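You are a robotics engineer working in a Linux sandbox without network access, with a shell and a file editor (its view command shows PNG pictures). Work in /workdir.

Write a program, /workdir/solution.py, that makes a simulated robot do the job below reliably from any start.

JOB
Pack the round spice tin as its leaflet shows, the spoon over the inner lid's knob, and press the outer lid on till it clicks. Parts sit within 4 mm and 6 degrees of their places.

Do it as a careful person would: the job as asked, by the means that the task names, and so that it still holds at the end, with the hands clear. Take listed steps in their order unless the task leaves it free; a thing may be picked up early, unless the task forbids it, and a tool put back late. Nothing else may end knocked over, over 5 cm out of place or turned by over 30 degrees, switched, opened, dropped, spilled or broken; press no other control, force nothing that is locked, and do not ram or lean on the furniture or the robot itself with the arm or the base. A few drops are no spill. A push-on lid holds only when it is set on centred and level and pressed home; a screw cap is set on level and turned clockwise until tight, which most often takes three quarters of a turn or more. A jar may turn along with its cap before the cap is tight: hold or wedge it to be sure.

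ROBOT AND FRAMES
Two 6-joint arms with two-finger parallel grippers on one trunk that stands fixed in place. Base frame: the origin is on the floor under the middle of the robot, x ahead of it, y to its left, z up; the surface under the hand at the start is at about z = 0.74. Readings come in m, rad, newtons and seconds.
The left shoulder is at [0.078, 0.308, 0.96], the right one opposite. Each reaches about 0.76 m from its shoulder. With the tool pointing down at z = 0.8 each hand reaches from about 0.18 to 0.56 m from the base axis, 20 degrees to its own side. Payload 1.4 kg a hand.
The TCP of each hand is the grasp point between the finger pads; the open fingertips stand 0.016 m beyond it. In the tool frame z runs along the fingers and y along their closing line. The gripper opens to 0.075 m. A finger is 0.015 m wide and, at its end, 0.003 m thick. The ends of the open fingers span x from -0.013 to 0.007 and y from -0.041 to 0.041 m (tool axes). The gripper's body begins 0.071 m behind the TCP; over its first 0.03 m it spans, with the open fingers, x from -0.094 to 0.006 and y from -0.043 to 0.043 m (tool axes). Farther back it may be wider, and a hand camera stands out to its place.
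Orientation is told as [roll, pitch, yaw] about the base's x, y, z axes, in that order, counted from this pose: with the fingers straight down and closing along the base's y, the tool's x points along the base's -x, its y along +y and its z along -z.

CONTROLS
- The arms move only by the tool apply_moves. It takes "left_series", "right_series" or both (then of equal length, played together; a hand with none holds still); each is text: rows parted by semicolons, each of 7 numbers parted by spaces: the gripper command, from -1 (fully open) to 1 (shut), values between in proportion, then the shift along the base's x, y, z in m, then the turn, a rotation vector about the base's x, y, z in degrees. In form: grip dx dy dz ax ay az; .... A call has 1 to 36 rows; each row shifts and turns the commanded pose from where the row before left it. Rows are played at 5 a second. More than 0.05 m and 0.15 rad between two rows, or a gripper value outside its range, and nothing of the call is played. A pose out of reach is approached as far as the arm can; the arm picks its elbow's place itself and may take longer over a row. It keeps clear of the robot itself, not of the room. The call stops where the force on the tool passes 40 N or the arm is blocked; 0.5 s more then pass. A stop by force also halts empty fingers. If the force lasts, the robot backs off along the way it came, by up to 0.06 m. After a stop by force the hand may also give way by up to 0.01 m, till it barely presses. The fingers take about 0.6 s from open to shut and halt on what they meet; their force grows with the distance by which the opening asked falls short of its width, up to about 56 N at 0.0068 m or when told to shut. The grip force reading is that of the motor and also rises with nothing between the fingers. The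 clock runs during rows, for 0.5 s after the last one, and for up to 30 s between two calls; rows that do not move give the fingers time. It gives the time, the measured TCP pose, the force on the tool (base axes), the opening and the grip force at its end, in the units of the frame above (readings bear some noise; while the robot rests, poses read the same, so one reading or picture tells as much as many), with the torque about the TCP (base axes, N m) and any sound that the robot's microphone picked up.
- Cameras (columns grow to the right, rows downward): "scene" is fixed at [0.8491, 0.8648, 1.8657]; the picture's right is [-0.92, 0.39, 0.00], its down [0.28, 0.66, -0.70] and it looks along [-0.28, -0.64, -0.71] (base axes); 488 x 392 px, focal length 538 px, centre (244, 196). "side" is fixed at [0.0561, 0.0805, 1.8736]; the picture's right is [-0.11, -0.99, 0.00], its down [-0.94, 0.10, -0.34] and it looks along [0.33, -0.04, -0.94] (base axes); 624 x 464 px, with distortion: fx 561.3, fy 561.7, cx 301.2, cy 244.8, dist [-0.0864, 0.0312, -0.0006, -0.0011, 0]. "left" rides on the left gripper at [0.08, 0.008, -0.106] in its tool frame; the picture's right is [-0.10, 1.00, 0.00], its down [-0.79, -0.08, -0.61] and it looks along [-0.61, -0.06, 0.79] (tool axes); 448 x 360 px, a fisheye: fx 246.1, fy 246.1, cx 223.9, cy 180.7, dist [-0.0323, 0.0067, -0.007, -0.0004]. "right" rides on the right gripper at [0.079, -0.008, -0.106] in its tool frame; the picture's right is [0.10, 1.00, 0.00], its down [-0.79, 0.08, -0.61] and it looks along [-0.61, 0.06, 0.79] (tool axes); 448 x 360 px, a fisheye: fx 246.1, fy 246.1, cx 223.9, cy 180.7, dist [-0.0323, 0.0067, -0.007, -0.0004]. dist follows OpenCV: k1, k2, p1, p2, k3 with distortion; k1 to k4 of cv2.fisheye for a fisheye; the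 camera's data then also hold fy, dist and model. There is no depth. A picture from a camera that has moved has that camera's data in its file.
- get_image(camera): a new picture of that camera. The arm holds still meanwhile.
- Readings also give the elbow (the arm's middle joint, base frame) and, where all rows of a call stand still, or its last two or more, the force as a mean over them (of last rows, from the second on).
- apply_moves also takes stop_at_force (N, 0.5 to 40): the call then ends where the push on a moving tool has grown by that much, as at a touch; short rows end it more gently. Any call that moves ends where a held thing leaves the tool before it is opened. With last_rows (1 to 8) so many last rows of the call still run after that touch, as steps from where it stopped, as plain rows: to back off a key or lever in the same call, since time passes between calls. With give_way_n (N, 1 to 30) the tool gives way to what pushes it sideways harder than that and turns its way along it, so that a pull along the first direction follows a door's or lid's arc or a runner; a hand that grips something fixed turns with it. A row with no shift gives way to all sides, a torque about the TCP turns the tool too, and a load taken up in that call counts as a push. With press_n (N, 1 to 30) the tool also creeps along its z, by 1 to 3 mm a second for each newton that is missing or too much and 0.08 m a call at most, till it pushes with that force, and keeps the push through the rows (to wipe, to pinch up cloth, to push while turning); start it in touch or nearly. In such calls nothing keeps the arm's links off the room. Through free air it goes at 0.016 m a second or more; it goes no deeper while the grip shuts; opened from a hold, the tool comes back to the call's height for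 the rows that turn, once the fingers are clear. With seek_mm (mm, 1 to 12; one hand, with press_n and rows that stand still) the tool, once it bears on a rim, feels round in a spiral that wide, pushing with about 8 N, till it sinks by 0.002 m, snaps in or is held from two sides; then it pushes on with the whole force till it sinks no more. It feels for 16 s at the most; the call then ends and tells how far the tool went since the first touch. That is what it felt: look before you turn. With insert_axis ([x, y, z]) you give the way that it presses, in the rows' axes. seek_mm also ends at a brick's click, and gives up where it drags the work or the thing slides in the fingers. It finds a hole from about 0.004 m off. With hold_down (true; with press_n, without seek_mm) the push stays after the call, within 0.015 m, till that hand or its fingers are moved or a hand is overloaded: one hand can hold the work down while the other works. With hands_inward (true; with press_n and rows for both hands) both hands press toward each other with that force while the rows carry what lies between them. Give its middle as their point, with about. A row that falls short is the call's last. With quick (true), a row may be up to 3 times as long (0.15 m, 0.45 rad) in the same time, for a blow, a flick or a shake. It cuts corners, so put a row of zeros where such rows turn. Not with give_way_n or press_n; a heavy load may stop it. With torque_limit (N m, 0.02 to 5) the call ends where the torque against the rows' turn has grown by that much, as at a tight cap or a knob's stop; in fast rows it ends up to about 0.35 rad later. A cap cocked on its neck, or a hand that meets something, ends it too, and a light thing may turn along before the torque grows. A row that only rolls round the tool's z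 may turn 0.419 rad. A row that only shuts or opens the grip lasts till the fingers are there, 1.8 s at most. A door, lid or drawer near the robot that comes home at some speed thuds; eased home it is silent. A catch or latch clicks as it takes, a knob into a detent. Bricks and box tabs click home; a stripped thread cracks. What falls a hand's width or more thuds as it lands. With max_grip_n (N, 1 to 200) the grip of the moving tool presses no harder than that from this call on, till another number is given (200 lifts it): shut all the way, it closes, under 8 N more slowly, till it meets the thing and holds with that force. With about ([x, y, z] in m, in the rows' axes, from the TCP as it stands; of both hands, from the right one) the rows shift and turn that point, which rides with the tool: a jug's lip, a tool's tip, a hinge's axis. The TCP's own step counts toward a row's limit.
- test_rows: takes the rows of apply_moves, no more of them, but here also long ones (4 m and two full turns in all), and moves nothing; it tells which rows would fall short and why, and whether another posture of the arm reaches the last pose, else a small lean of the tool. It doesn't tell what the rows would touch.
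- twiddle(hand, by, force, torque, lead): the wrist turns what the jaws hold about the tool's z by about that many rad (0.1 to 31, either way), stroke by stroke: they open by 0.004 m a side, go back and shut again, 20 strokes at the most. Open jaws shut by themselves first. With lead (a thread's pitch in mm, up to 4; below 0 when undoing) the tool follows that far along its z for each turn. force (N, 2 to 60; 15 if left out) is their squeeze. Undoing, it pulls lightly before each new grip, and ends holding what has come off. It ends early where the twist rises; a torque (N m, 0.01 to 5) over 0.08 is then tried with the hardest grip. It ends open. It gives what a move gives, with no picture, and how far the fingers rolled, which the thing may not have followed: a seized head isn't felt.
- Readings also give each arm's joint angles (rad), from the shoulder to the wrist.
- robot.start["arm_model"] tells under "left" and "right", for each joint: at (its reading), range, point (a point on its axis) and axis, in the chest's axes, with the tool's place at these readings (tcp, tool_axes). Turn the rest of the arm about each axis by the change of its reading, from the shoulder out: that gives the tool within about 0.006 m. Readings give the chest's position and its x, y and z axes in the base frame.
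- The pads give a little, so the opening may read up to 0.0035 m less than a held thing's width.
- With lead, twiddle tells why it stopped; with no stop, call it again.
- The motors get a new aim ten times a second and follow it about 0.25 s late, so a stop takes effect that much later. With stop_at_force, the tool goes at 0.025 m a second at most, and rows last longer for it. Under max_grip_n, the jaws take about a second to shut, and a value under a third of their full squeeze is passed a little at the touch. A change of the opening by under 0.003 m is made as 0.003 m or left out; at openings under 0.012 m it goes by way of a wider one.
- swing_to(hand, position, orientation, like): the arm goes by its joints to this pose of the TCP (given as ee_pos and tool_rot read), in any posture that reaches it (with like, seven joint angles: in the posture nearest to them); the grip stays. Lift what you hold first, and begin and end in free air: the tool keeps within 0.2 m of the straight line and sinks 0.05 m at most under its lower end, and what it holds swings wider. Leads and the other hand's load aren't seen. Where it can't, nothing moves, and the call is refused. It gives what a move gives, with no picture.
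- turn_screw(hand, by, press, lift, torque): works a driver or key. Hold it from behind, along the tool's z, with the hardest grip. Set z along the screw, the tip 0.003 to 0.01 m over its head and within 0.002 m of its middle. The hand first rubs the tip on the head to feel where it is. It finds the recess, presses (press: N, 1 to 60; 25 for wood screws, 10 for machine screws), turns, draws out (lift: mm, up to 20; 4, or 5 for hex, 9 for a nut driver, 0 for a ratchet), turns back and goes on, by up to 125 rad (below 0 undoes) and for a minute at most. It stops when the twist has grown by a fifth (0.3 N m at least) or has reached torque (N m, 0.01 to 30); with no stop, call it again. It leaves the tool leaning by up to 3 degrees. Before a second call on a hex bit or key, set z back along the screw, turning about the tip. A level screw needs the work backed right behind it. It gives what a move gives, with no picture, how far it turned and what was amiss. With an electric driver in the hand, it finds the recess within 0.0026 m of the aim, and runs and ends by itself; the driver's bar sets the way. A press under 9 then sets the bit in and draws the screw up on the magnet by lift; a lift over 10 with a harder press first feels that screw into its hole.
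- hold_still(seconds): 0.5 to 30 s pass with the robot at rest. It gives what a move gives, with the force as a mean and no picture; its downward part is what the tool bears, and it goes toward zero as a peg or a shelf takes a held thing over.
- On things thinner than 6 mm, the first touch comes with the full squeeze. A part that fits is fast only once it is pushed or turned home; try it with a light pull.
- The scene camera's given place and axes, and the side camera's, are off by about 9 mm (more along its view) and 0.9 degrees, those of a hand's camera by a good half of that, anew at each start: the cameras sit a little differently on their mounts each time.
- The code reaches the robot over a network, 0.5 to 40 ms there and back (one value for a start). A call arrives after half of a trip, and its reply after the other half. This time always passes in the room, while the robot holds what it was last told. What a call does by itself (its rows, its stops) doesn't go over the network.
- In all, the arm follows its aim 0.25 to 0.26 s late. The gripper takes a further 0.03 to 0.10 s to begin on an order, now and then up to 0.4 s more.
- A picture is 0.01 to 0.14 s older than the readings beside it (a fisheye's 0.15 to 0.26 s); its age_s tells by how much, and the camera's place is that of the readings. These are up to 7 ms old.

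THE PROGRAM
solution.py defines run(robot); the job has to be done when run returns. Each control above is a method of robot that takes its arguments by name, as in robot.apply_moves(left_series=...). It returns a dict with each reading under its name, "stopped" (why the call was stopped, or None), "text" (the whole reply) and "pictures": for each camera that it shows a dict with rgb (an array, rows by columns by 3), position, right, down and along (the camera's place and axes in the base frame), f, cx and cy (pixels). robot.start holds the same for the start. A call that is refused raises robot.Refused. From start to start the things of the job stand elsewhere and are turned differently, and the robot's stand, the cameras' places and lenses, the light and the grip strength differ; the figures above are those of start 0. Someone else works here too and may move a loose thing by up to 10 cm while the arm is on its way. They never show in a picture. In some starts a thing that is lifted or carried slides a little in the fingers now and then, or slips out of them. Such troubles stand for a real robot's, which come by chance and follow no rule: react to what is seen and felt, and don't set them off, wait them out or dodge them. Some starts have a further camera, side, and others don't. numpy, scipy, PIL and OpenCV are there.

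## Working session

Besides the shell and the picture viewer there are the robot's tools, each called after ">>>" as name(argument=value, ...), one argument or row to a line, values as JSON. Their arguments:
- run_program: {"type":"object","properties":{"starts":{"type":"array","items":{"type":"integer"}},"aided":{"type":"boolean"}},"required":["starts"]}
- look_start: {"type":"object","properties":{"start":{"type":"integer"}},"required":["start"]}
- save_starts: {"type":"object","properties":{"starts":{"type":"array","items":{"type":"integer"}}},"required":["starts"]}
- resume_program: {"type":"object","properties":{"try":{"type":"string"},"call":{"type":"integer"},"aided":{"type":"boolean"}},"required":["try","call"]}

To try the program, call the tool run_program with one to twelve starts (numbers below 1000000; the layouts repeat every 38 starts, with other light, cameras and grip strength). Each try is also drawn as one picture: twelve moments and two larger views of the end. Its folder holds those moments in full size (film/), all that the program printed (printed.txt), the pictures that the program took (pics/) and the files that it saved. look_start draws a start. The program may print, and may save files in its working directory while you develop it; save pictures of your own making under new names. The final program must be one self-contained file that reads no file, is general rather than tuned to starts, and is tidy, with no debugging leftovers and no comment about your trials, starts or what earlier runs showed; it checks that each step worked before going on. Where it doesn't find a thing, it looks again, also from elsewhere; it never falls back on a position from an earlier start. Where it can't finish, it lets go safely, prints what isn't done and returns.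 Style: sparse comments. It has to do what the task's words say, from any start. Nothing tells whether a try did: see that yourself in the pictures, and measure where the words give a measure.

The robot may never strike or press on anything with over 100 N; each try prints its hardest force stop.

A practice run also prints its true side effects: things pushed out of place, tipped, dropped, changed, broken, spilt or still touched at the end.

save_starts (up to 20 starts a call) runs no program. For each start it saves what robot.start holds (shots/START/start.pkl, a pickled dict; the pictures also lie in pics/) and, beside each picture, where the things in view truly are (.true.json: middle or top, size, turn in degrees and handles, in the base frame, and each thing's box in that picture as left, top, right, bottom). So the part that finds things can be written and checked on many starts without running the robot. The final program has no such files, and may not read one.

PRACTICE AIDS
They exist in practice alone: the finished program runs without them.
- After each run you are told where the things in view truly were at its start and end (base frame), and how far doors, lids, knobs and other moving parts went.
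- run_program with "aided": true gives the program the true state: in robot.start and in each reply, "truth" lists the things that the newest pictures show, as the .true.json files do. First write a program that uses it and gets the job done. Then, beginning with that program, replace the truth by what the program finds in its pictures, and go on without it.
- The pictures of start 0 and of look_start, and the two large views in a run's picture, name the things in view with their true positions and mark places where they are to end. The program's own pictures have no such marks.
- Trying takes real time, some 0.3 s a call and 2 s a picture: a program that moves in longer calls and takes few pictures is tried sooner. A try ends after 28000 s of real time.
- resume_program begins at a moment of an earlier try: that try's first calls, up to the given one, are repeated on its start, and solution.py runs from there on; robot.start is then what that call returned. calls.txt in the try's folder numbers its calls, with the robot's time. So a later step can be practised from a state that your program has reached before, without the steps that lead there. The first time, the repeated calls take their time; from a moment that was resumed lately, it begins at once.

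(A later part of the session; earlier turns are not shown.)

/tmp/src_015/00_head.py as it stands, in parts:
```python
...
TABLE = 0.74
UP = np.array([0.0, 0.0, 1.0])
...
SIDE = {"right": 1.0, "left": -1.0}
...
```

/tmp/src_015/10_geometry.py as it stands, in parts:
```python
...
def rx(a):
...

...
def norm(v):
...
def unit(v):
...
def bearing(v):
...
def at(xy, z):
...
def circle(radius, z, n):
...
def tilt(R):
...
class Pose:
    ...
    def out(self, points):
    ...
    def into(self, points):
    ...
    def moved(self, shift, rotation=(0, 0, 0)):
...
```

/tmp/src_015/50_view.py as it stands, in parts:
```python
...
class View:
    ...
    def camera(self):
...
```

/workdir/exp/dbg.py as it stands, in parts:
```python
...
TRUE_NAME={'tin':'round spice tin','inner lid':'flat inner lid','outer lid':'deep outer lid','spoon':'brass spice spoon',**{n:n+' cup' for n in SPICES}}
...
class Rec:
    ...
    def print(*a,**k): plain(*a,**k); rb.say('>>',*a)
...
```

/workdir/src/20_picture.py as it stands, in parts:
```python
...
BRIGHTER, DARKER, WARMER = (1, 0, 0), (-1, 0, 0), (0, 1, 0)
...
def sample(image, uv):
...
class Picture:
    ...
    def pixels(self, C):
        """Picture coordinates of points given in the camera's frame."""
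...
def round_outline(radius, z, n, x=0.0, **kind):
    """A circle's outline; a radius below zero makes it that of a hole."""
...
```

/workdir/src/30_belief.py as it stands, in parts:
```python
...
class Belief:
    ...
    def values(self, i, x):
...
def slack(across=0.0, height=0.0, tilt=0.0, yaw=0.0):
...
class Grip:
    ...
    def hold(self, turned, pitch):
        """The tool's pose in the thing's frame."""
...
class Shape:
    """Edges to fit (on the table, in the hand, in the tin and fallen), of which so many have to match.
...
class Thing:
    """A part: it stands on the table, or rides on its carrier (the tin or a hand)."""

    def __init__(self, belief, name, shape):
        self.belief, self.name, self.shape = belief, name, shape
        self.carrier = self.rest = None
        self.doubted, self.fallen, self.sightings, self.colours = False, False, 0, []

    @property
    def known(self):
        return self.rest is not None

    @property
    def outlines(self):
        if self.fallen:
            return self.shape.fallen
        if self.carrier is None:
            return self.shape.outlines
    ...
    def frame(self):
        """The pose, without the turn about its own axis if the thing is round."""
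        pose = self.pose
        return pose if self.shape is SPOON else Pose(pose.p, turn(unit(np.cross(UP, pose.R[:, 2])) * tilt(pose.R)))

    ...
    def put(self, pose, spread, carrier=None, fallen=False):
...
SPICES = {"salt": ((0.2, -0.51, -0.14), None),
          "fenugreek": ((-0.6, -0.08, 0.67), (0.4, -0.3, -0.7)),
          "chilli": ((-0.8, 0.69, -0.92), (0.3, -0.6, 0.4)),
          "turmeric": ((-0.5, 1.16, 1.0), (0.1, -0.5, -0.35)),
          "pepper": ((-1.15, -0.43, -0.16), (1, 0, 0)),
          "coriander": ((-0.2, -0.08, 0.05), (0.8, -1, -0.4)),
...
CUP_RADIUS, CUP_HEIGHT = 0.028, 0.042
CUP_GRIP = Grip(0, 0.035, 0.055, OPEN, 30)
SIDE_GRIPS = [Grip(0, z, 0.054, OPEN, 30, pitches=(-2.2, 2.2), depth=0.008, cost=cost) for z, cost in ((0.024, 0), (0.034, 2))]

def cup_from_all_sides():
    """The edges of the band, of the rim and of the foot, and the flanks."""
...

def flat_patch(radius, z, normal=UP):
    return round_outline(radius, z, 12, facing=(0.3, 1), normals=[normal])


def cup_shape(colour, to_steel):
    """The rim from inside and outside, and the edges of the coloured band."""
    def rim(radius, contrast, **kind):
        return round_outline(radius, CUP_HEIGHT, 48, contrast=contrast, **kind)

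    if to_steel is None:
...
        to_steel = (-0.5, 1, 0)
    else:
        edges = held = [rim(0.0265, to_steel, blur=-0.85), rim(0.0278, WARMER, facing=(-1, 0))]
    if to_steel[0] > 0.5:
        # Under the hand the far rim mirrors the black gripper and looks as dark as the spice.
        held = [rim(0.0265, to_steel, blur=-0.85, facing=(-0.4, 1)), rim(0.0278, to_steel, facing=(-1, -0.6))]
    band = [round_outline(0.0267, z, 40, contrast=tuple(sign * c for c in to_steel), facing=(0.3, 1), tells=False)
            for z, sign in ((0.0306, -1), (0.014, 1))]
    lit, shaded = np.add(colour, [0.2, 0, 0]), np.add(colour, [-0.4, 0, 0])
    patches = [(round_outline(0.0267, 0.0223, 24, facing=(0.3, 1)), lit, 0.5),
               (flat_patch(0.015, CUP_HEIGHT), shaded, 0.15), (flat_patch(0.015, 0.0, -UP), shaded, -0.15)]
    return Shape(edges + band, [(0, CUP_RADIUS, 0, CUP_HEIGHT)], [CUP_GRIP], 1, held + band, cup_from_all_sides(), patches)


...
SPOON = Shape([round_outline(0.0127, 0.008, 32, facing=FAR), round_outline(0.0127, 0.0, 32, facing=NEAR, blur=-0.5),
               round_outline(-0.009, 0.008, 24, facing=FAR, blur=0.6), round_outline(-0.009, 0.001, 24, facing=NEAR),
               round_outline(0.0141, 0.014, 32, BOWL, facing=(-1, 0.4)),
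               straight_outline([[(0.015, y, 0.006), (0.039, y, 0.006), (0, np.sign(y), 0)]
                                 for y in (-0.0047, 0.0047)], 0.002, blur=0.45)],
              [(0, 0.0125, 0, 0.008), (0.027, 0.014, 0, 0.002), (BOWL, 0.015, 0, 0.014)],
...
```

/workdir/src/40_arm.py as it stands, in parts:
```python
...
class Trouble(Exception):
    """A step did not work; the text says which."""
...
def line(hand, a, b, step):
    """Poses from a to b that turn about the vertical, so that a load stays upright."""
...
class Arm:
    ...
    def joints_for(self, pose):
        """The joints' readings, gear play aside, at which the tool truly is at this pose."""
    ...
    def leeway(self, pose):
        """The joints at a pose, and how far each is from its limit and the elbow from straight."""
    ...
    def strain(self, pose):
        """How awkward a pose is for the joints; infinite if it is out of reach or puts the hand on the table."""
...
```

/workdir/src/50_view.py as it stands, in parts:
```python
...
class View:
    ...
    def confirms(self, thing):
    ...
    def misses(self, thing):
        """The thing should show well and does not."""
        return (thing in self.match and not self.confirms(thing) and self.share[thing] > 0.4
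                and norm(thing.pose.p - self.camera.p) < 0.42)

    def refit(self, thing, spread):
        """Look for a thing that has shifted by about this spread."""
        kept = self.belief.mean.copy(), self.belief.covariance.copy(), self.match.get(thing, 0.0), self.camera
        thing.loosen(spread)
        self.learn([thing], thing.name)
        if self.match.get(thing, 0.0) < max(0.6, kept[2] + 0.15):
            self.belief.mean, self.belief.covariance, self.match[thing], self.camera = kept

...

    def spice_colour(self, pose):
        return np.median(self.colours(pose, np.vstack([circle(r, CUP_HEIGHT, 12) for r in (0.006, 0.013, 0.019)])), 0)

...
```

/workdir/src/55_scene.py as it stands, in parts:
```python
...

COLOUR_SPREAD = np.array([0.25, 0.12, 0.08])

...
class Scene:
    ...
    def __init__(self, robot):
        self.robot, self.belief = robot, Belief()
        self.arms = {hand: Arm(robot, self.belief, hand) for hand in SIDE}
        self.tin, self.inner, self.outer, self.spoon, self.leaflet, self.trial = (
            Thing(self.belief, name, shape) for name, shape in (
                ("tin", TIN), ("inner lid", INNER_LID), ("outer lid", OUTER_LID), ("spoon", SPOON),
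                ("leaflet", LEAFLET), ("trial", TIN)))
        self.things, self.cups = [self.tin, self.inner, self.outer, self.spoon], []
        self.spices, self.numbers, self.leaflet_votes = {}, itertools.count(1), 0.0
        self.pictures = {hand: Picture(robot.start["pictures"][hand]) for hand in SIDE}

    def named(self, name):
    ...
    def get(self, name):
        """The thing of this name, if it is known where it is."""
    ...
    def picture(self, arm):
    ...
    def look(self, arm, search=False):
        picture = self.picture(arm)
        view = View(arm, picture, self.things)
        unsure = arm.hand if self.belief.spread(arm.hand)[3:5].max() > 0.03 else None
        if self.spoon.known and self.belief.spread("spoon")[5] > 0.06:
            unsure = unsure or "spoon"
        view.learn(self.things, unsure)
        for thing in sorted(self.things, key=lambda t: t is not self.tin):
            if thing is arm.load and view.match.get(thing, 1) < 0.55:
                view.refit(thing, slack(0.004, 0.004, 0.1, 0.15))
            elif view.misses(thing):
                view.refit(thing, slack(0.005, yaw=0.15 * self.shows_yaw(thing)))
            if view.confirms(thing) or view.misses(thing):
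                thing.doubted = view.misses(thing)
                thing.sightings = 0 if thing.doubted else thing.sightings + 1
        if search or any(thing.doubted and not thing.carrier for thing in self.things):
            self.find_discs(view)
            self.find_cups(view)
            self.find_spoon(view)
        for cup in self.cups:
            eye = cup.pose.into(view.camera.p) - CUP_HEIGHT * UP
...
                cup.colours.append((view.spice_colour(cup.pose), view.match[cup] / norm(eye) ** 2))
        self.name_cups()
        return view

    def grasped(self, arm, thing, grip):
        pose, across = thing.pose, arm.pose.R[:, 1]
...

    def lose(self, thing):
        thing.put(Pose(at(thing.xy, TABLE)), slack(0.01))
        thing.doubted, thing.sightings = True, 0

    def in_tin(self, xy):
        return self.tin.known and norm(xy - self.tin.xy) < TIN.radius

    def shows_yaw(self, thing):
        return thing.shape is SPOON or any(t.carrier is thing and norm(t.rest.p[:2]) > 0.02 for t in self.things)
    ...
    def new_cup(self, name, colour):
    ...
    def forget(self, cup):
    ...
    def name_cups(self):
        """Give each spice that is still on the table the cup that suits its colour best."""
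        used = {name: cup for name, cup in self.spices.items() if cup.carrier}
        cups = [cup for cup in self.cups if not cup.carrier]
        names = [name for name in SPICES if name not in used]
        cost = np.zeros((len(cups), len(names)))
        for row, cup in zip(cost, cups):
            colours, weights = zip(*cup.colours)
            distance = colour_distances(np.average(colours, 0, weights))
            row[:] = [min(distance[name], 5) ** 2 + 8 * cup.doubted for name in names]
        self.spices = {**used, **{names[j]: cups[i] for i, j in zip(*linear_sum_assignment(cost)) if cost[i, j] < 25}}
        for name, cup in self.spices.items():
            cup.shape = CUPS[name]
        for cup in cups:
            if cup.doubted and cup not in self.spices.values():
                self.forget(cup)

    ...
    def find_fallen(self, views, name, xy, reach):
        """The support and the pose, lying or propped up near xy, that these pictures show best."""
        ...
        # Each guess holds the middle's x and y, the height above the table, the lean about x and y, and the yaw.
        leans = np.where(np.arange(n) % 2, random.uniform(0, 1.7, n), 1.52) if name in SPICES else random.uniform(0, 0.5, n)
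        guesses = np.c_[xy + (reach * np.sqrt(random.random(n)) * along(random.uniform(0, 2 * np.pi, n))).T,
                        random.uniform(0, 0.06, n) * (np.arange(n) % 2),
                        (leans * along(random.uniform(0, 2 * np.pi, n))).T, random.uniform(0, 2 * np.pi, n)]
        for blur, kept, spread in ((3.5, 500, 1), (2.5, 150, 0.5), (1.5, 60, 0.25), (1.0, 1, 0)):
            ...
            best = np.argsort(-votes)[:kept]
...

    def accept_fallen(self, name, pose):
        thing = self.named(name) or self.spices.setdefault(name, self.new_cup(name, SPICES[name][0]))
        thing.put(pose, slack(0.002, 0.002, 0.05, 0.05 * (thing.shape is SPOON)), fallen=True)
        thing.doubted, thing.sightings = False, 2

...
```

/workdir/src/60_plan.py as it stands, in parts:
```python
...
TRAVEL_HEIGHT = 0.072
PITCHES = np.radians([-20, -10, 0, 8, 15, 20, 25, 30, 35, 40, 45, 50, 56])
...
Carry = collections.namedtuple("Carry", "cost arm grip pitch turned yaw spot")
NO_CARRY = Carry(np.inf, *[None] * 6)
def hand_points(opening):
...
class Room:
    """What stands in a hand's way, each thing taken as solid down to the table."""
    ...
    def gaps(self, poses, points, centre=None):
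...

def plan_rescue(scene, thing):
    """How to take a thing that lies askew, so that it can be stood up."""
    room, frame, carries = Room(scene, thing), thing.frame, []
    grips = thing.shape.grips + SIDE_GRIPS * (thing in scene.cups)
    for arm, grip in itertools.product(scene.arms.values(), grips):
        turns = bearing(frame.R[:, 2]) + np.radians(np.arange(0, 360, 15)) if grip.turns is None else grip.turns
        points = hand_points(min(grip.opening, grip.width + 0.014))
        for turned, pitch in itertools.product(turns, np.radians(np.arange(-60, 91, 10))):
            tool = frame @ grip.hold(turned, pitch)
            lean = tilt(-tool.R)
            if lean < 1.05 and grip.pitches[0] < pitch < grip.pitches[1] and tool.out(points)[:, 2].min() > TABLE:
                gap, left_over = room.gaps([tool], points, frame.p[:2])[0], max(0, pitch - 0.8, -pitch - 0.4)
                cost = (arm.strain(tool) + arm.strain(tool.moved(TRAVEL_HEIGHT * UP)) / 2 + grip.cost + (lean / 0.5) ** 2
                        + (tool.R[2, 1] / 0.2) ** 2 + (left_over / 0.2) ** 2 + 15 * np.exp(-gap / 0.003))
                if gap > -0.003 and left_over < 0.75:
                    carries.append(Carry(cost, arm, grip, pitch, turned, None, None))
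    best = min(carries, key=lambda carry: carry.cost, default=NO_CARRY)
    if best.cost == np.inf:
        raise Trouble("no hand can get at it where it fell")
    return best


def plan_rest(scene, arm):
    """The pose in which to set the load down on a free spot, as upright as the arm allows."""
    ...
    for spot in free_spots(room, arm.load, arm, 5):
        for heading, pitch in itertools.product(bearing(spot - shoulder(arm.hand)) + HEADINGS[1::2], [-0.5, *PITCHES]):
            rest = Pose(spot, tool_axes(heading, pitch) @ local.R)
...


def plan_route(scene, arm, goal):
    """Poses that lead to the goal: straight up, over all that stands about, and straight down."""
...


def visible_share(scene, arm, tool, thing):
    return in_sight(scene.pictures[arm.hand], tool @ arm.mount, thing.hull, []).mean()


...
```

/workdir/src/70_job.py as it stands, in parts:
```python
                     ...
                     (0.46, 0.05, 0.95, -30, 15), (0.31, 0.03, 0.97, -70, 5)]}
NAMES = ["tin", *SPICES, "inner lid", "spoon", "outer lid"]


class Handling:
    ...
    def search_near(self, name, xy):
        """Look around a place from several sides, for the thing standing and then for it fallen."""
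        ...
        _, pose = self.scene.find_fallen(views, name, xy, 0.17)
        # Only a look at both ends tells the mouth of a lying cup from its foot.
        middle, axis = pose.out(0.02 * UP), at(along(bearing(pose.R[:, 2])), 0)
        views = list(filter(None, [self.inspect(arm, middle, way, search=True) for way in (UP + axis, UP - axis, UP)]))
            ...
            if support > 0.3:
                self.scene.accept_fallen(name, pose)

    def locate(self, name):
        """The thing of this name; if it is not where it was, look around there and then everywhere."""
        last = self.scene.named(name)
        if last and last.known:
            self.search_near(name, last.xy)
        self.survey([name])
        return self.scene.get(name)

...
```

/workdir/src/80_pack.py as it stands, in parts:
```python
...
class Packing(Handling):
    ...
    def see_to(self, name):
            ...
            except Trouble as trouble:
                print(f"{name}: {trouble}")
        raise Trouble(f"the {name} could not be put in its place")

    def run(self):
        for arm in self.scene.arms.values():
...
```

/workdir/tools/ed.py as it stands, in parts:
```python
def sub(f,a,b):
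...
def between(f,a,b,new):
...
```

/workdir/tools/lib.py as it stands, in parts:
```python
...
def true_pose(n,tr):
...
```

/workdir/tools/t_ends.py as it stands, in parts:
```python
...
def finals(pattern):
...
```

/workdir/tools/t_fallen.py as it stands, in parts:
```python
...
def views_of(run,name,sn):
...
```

```bash
cd /workdir/tools && export OMP_NUM_THREADS=1 OPENBLAS_NUM_THREADS=1; python3 - <<'E'
from ed import *
f='60_plan.py'
between(f,'def plan_route','def visible_share','''def ways_between(arm, a, b):
    """Poses to pass: none, one drawn in toward the robot, or those that the joints pass on their own."""
    straight = line(arm.hand, a, b, 0.02)
    middle = straight[(len(straight) - 1) // 2]
    inward = at(np.array([0.40, -0.15 * SIDE[arm.hand]]) - middle.p[:2], 0)
    joints = np.linspace(arm.joints_for(a), arm.joints_for(b), 7)[1:-1]
    return [[], [middle.moved(0.4 * inward)], [middle.moved(inward)],
            [arm.true_pose(q, 0.0, arm.belief[arm.hand]) for q in joints]]


def plan_route(scene, arm, goal):
    """Poses that lead to the goal: straight up, over all that stands about, and straight down."""
    points, room, best = hand_points(arm.width), Room(scene), (-np.inf, None)
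    if arm.load:
        points = np.vstack([points, arm.pose.into(arm.load.hull)])
    enough = np.clip(room.gaps([arm.pose, goal], points).min() - 0.002, 0.004, 0.013)
    for height in TABLE + TRAVEL_HEIGHT + np.array([0, 0.02, 0.05, 0.09, 0.13]):
        a, b = (pose.moved(max(0, height - pose.out(points)[:, 2].min()) * UP) for pose in (arm.pose, goal))
        for passed in ways_between(arm, a, b):
            path = [pose for start, end in zip([a, *passed], [*passed, b]) for pose in line(arm.hand, start, end, 0.02)]
            over_table = [pose.out(points)[:, 2].min() - TABLE - 0.03 for pose in path]
            short = np.array([max(0.0, 0.02 - arm.leeway(pose)[1].min()) for pose in path])
            gap = min(0.013, (np.minimum(room.gaps(path, points), over_table) - 0.25 * short).min())
            if gap > 0 and gap - 0.1 * short.max() > best[0] + 0.001:
                best = gap - 0.1 * short.max(), [a, *passed, b, goal]
            if best[0] >= enough:
                return best[1]
    if best[1] is None:
        raise Trouble(f"there is no clear way for the {arm.hand} hand")
    return best[1]


''')
between(f,'def plan_rescue','def plan_rest','''def plan_rescue(scene, thing):
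    """How to take a thing that has fallen, so that it can be stood up, or at least be turned part of the way."""
    room, pose, best = Room(scene, thing), thing.pose, NO_CARRY
    grips = thing.shape.grips + SIDE_GRIPS * (thing in scene.cups)
    for arm, grip in itertools.product(scene.arms.values(), grips):
        turns = bearing(pose.R[2]) + np.radians(np.arange(0, 360, 10)) if grip.turns is None else grip.turns
        points = hand_points(min(grip.opening, grip.width + 0.012))
        for turned, pitch in itertools.product(turns, np.radians(np.arange(-150, 210, 10))):
            tool = pose @ grip.hold(turned, pitch)
            lean, left_over = tilt(-tool.R), max(0, pitch - 0.8, -pitch - 0.4)
            cost = grip.cost + (lean / 0.5) ** 2 + (tool.R[2, 1] / 0.25) ** 2 + 30 * min(left_over, 1) ** 2 + 5 * left_over
            if lean < 1.05 and grip.pitches[0] < pitch < grip.pitches[1] and cost < best.cost:
                gap = min(room.gaps([tool], points, pose.p[:2])[0], 3 * (tool.out(points)[:, 2].min() - TABLE))
                cost += arm.strain(tool) + arm.strain(tool.moved(TRAVEL_HEIGHT * UP)) / 2 + 15 * np.exp(-gap / 0.003)
                if gap > -0.006 and cost < best.cost:
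                    best = Carry(cost, arm, grip, pitch, turned, None, None)
    if best is NO_CARRY:
        raise Trouble("no hand can get at it where it fell")
    return best


''')
sub(f,'[-0.5, *PITCHES]','[-0.9, -0.7, -0.5, *PITCHES]')
f='30_belief.py'
between(f,'''        """The pose, without the turn''','''    @property
    def hull''','''        """The pose, without the turn about its own axis if the thing is round and stands."""
        return self.pose if self.shape is SPOON or self.fallen else Pose(self.pose.p)

''')
sub(f,'pitches=(-2.2, 2.2)','pitches=(-3, 4)')
sub(f,'''        edges = held = [rim(0.0278, WARMER), rim(0.0278, DARKER), rim(0.0274, None, thin=True)]
''','''        edges = [rim(0.0278, WARMER), rim(0.0278, DARKER)]
        held = edges + [rim(0.0274, None, thin=True)]
''')
between(f,'    lit, shaded = ','''

CUPS =''','''    patches = [(round_outline(0.0267, 0.0223, 24, facing=(0.3, 1)), np.add(colour, [0.2, 0, 0]), 0.5),
               (flat_patch(0.015, CUP_HEIGHT), np.add(colour, [-0.3, 0, 0]), 0.1)]
    shape = Shape(edges + band, [(0, CUP_RADIUS, 0, CUP_HEIGHT)], [CUP_GRIP], 1, held + band, cup_from_all_sides(), patches)
    shape.packed = (held if len(held) > len(edges) else edges) + band
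    return shape
''')
sub(f,'''def flat_patch(radius, z, normal=UP):
    return round_outline(radius, z, 12, facing=(0.3, 1), normals=[normal])''','''def flat_patch(radius, z):
    return round_outline(radius, z, 12, facing=(0.6, 1), normals=[UP])''')
f='50_view.py'
between(f,'''        """The thing should show well and does not."""''','    def refit','''        """The thing should show well and does not."""
        if thing not in self.match or self.confirms(thing):
            return False
        eye = self.camera.p - thing.pose.out(thing.shape.height * UP)
        return self.share[thing] > 0.4 and norm(eye) < 0.42 and unit(eye)[2] > 0.3

''')
sub(f,'''    def spice_colour(self''','''    def brightness(self, points):
        """That of the darker ones among these points."""
        return np.percentile(sample(self.picture.smooth, self.picture.pixels(self.camera.into(points))).sum(-1), 25)

    def spice_colour(self''')
f='55_scene.py'
sub(f,'''                thing.sightings = 0 if thing.doubted else thing.sightings + 1
''','''                thing.sightings = 0 if thing.doubted else thing.sightings + (view.match[thing] > 0.6)
''')
sub(f,'''            if view.confirms(cup) and view.share[cup] > 0.8 and not (cup.carrier or cup.fallen) and unit(eye)[2] > 0.55:
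''','''            plain = unit(eye)[2] > 0.55 and norm(eye) > 0.17 and not cup.carrier and not cup.fallen
            if plain and view.confirms(cup) and view.share[cup] > 0.8:
''')
sub(f,'+ 8 * cup.doubted for','+ 8 / (1 + cup.sightings) for')
sub(f,'''    def lose(self, thing):
        thing.put(Pose(at(thing.xy, TABLE)), slack(0.01))
        thing.doubted, thing.sightings = True, 0
''','''    def lose(self, thing):
        for name in filter(lambda name: self.named(name) is thing, NAMES):
            self.last_places[name] = thing.xy
            self.spices.pop(name, None)
        thing.rest = thing.carrier = None
        if thing in self.cups:
            self.forget(thing)
''')
sub(f,'''        self.spices, self.numbers, self.leaflet_votes = {}, itertools.count(1), 0.0
''','''        self.spices, self.last_places, self.numbers, self.leaflet_votes = {}, {}, itertools.count(1), 0.0
''')
sub(f,'''        if search or any(thing.doubted and not thing.carrier for thing in self.things):''','''        if search or any(thing.known and thing.doubted and not thing.carrier for thing in self.things):''')
sub(f,'''        self.name_cups()
        return view
''','''        self.name_cups()
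        self.last_places.update({name: self.get(name).xy for name in NAMES if self.get(name)})
        return view
''')
sub(f,'''COLOUR_SPREAD =''','''NAMES = ["tin", *SPICES, "inner lid", "spoon", "outer lid"]
COLOUR_SPREAD =''')
sub('70_job.py','''NAMES = ["tin", *SPICES, "inner lid", "spoon", "outer lid"]
''','')
sub(f,'''np.where(np.arange(n) % 2, random.uniform(0, 1.7, n), 1.52) if name in SPICES else random.uniform(0, 0.5, n)
''','''random.uniform(0, 0.5, n)
        if name in SPICES:
            leans = np.where(np.arange(n) % 2, random.uniform(0, 1.9, n), random.choice([1.52] * 7 + [np.pi], n))
''')
sub(f,'''    def accept_fallen(self, name, pose):
        thing = self.named(name) or self.spices.setdefault(name, self.new_cup(name, SPICES[name][0]))
''','''    def accept_fallen(self, views, name, pose):
        thing = self.named(name) or self.spices.setdefault(name, self.new_cup(name, SPICES[name][0]))
        if name in SPICES:
            # The ends of a cup have the same outline, but its mouth lies in the shade.
            def brightness(pose):
                view = max(views, key=lambda view: unit(pose.into(view.camera.p))[2])
                return view.brightness(pose.out(np.vstack([circle(r, CUP_HEIGHT, 12) for r in (0.008, 0.018)])))

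            flipped = pose @ Pose(0.043 * UP, rx(np.pi))
            pose = min(pose, flipped, key=brightness) if abs(pose.R[2, 2]) < 0.4 else pose
''')
f='70_job.py'
sub(f,'self.scene.accept_fallen(name, pose)','self.scene.accept_fallen(views, name, pose)')
sub(f,'''        last = self.scene.named(name)
        if last and last.known:
            self.search_near(name, last.xy)
''','''        if name in self.scene.last_places:
            self.search_near(name, self.scene.last_places[name])
''')
sub(f,'''        # Only a look at both ends tells the mouth of a lying cup from its foot.
''','')
sub('80_pack.py','''                print(f"{name}: {trouble}")
''','''                print(f"{name}: {trouble}")
                if self.scene.get(name):
                    self.scene.get(name).sightings = 0
''')
E
cat > t_ends2.py <<'E'
from t_ends import *
for run,name,sn,d in finals('016*'):
    t=sn[-1]['truth'][TRUE_NAME[name]]
    if t['tilt']<80: continue
    S,V,thing=views_of(run,name,sn); off=S.tin.pose.p-true_pose('tin',sn[-1]['truth'][TRUE_NAME['tin']]).p; mid=t['centre']+off
    S.lose(thing); e,pose=S.find_fallen(V,name,mid[:2]+.003,.03); S.accept_fallen(V,name,pose); th=S.named(name)
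    def br(pose):
        view=max(V,key=lambda v:unit(pose.into(v.camera.p))[2]); return view.brightness(pose.out(np.vstack([circle(r, CUP_HEIGHT, 12) for r in (0.008, 0.018)])))
    try: c=plan_rescue(S,th); txt='%s %.1f %.0f'%(c.arm.hand,c.cost,np.degrees(c.pitch))
    except Trouble as x: txt=x
    print(run,name,'%.2f dir %.0f'%(e,np.degrees(bearing(th.pose.R[:,2]))),'mouth %.0f foot %.0f'%(br(th.pose),br(th.pose@Pose(0.043 * UP, rx(np.pi)))),txt)
E
python3 t_ends2.py
```

```text
016_start18 coriander 0.45 dir -5 mouth 109 foot 280 left 16.9 70
016_start18 salt 0.51 dir -113 mouth 139 foot 249 right 6.5 50
016_start19 pepper 0.52 dir -150 mouth 25 foot 273 left 5.4 50
016_start19 cumin 0.47 dir 135 mouth 51 foot 180 left 5.0 -30
016_start19 chilli 0.47 dir -61 mouth 39 foot 219 right 3.8 50
016_start20 chilli 0.52 dir 98 mouth 91 foot 247 left 6.6 50
016_start20 chilli 0.46 dir -58 mouth 156 foot 224 right 15.1 70
016_start3 pepper 0.51 dir 26 mouth 17 foot 225 right 3.1 50
016_start3 fenugreek 0.46 dir -171 mouth 214 foot 304 right 37.5 -70
016_start6 turmeric 0.44 dir -38 mouth 153 foot 256 right 48.8 100
016_start7 pepper 0.52 dir -40 mouth 21 foot 218 right 5.5 50
016_start7 salt 0.51 dir -162 mouth 187 foot 293 left 7.2 50
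```

```bash
cd /workdir; ls; wc -l src/*; ls exp tools
```

```text
exp
pics
runs
shots
solution.py
src
start0
tools
view
   17 src/00_head.py
  134 src/10_geometry.py
  287 src/20_picture.py
  243 src/30_belief.py
  188 src/40_arm.py
  181 src/50_view.py
  246 src/55_scene.py
  198 src/60_plan.py
  200 src/70_job.py
  166 src/80_pack.py
 1860 total
exp:
aid.py
base.py
dbg.py
drop.py
drop2.py
e1.py
e2.py
e3.py
e4.py
e5.py
kin.py
rec.py

tools:
all_find.sh
anchored.py
build.py
cam.py
collect.py
ed.py
fallen_cases.py
finger.npy
fingers.py
free_cam.py
kin.py
leaf.py
lib.py
raw.py
replay.py
sheet.py
show.py
stack.py
stops.py
t_a.py
t_ba.py
t_band.py
t_contrast.py
t_e2.py
t_e3.py
t_e4.py
t_edge.py
t_ends.py
t_ends2.py
t_err.py
t_err2.py
t_fallen.py
t_find.py
t_fric.py
t_fric2.py
t_fric3.py
t_fric5.py
t_fric6.py
t_fric7.py
t_joint.py
t_leaf.py
t_lid.py
t_mark.py
t_mount.py
t_plan.py
t_prior.py
t_prof.py
t_salt.py
t_show.py
t_true.py
tr.sh
zoom.py
```

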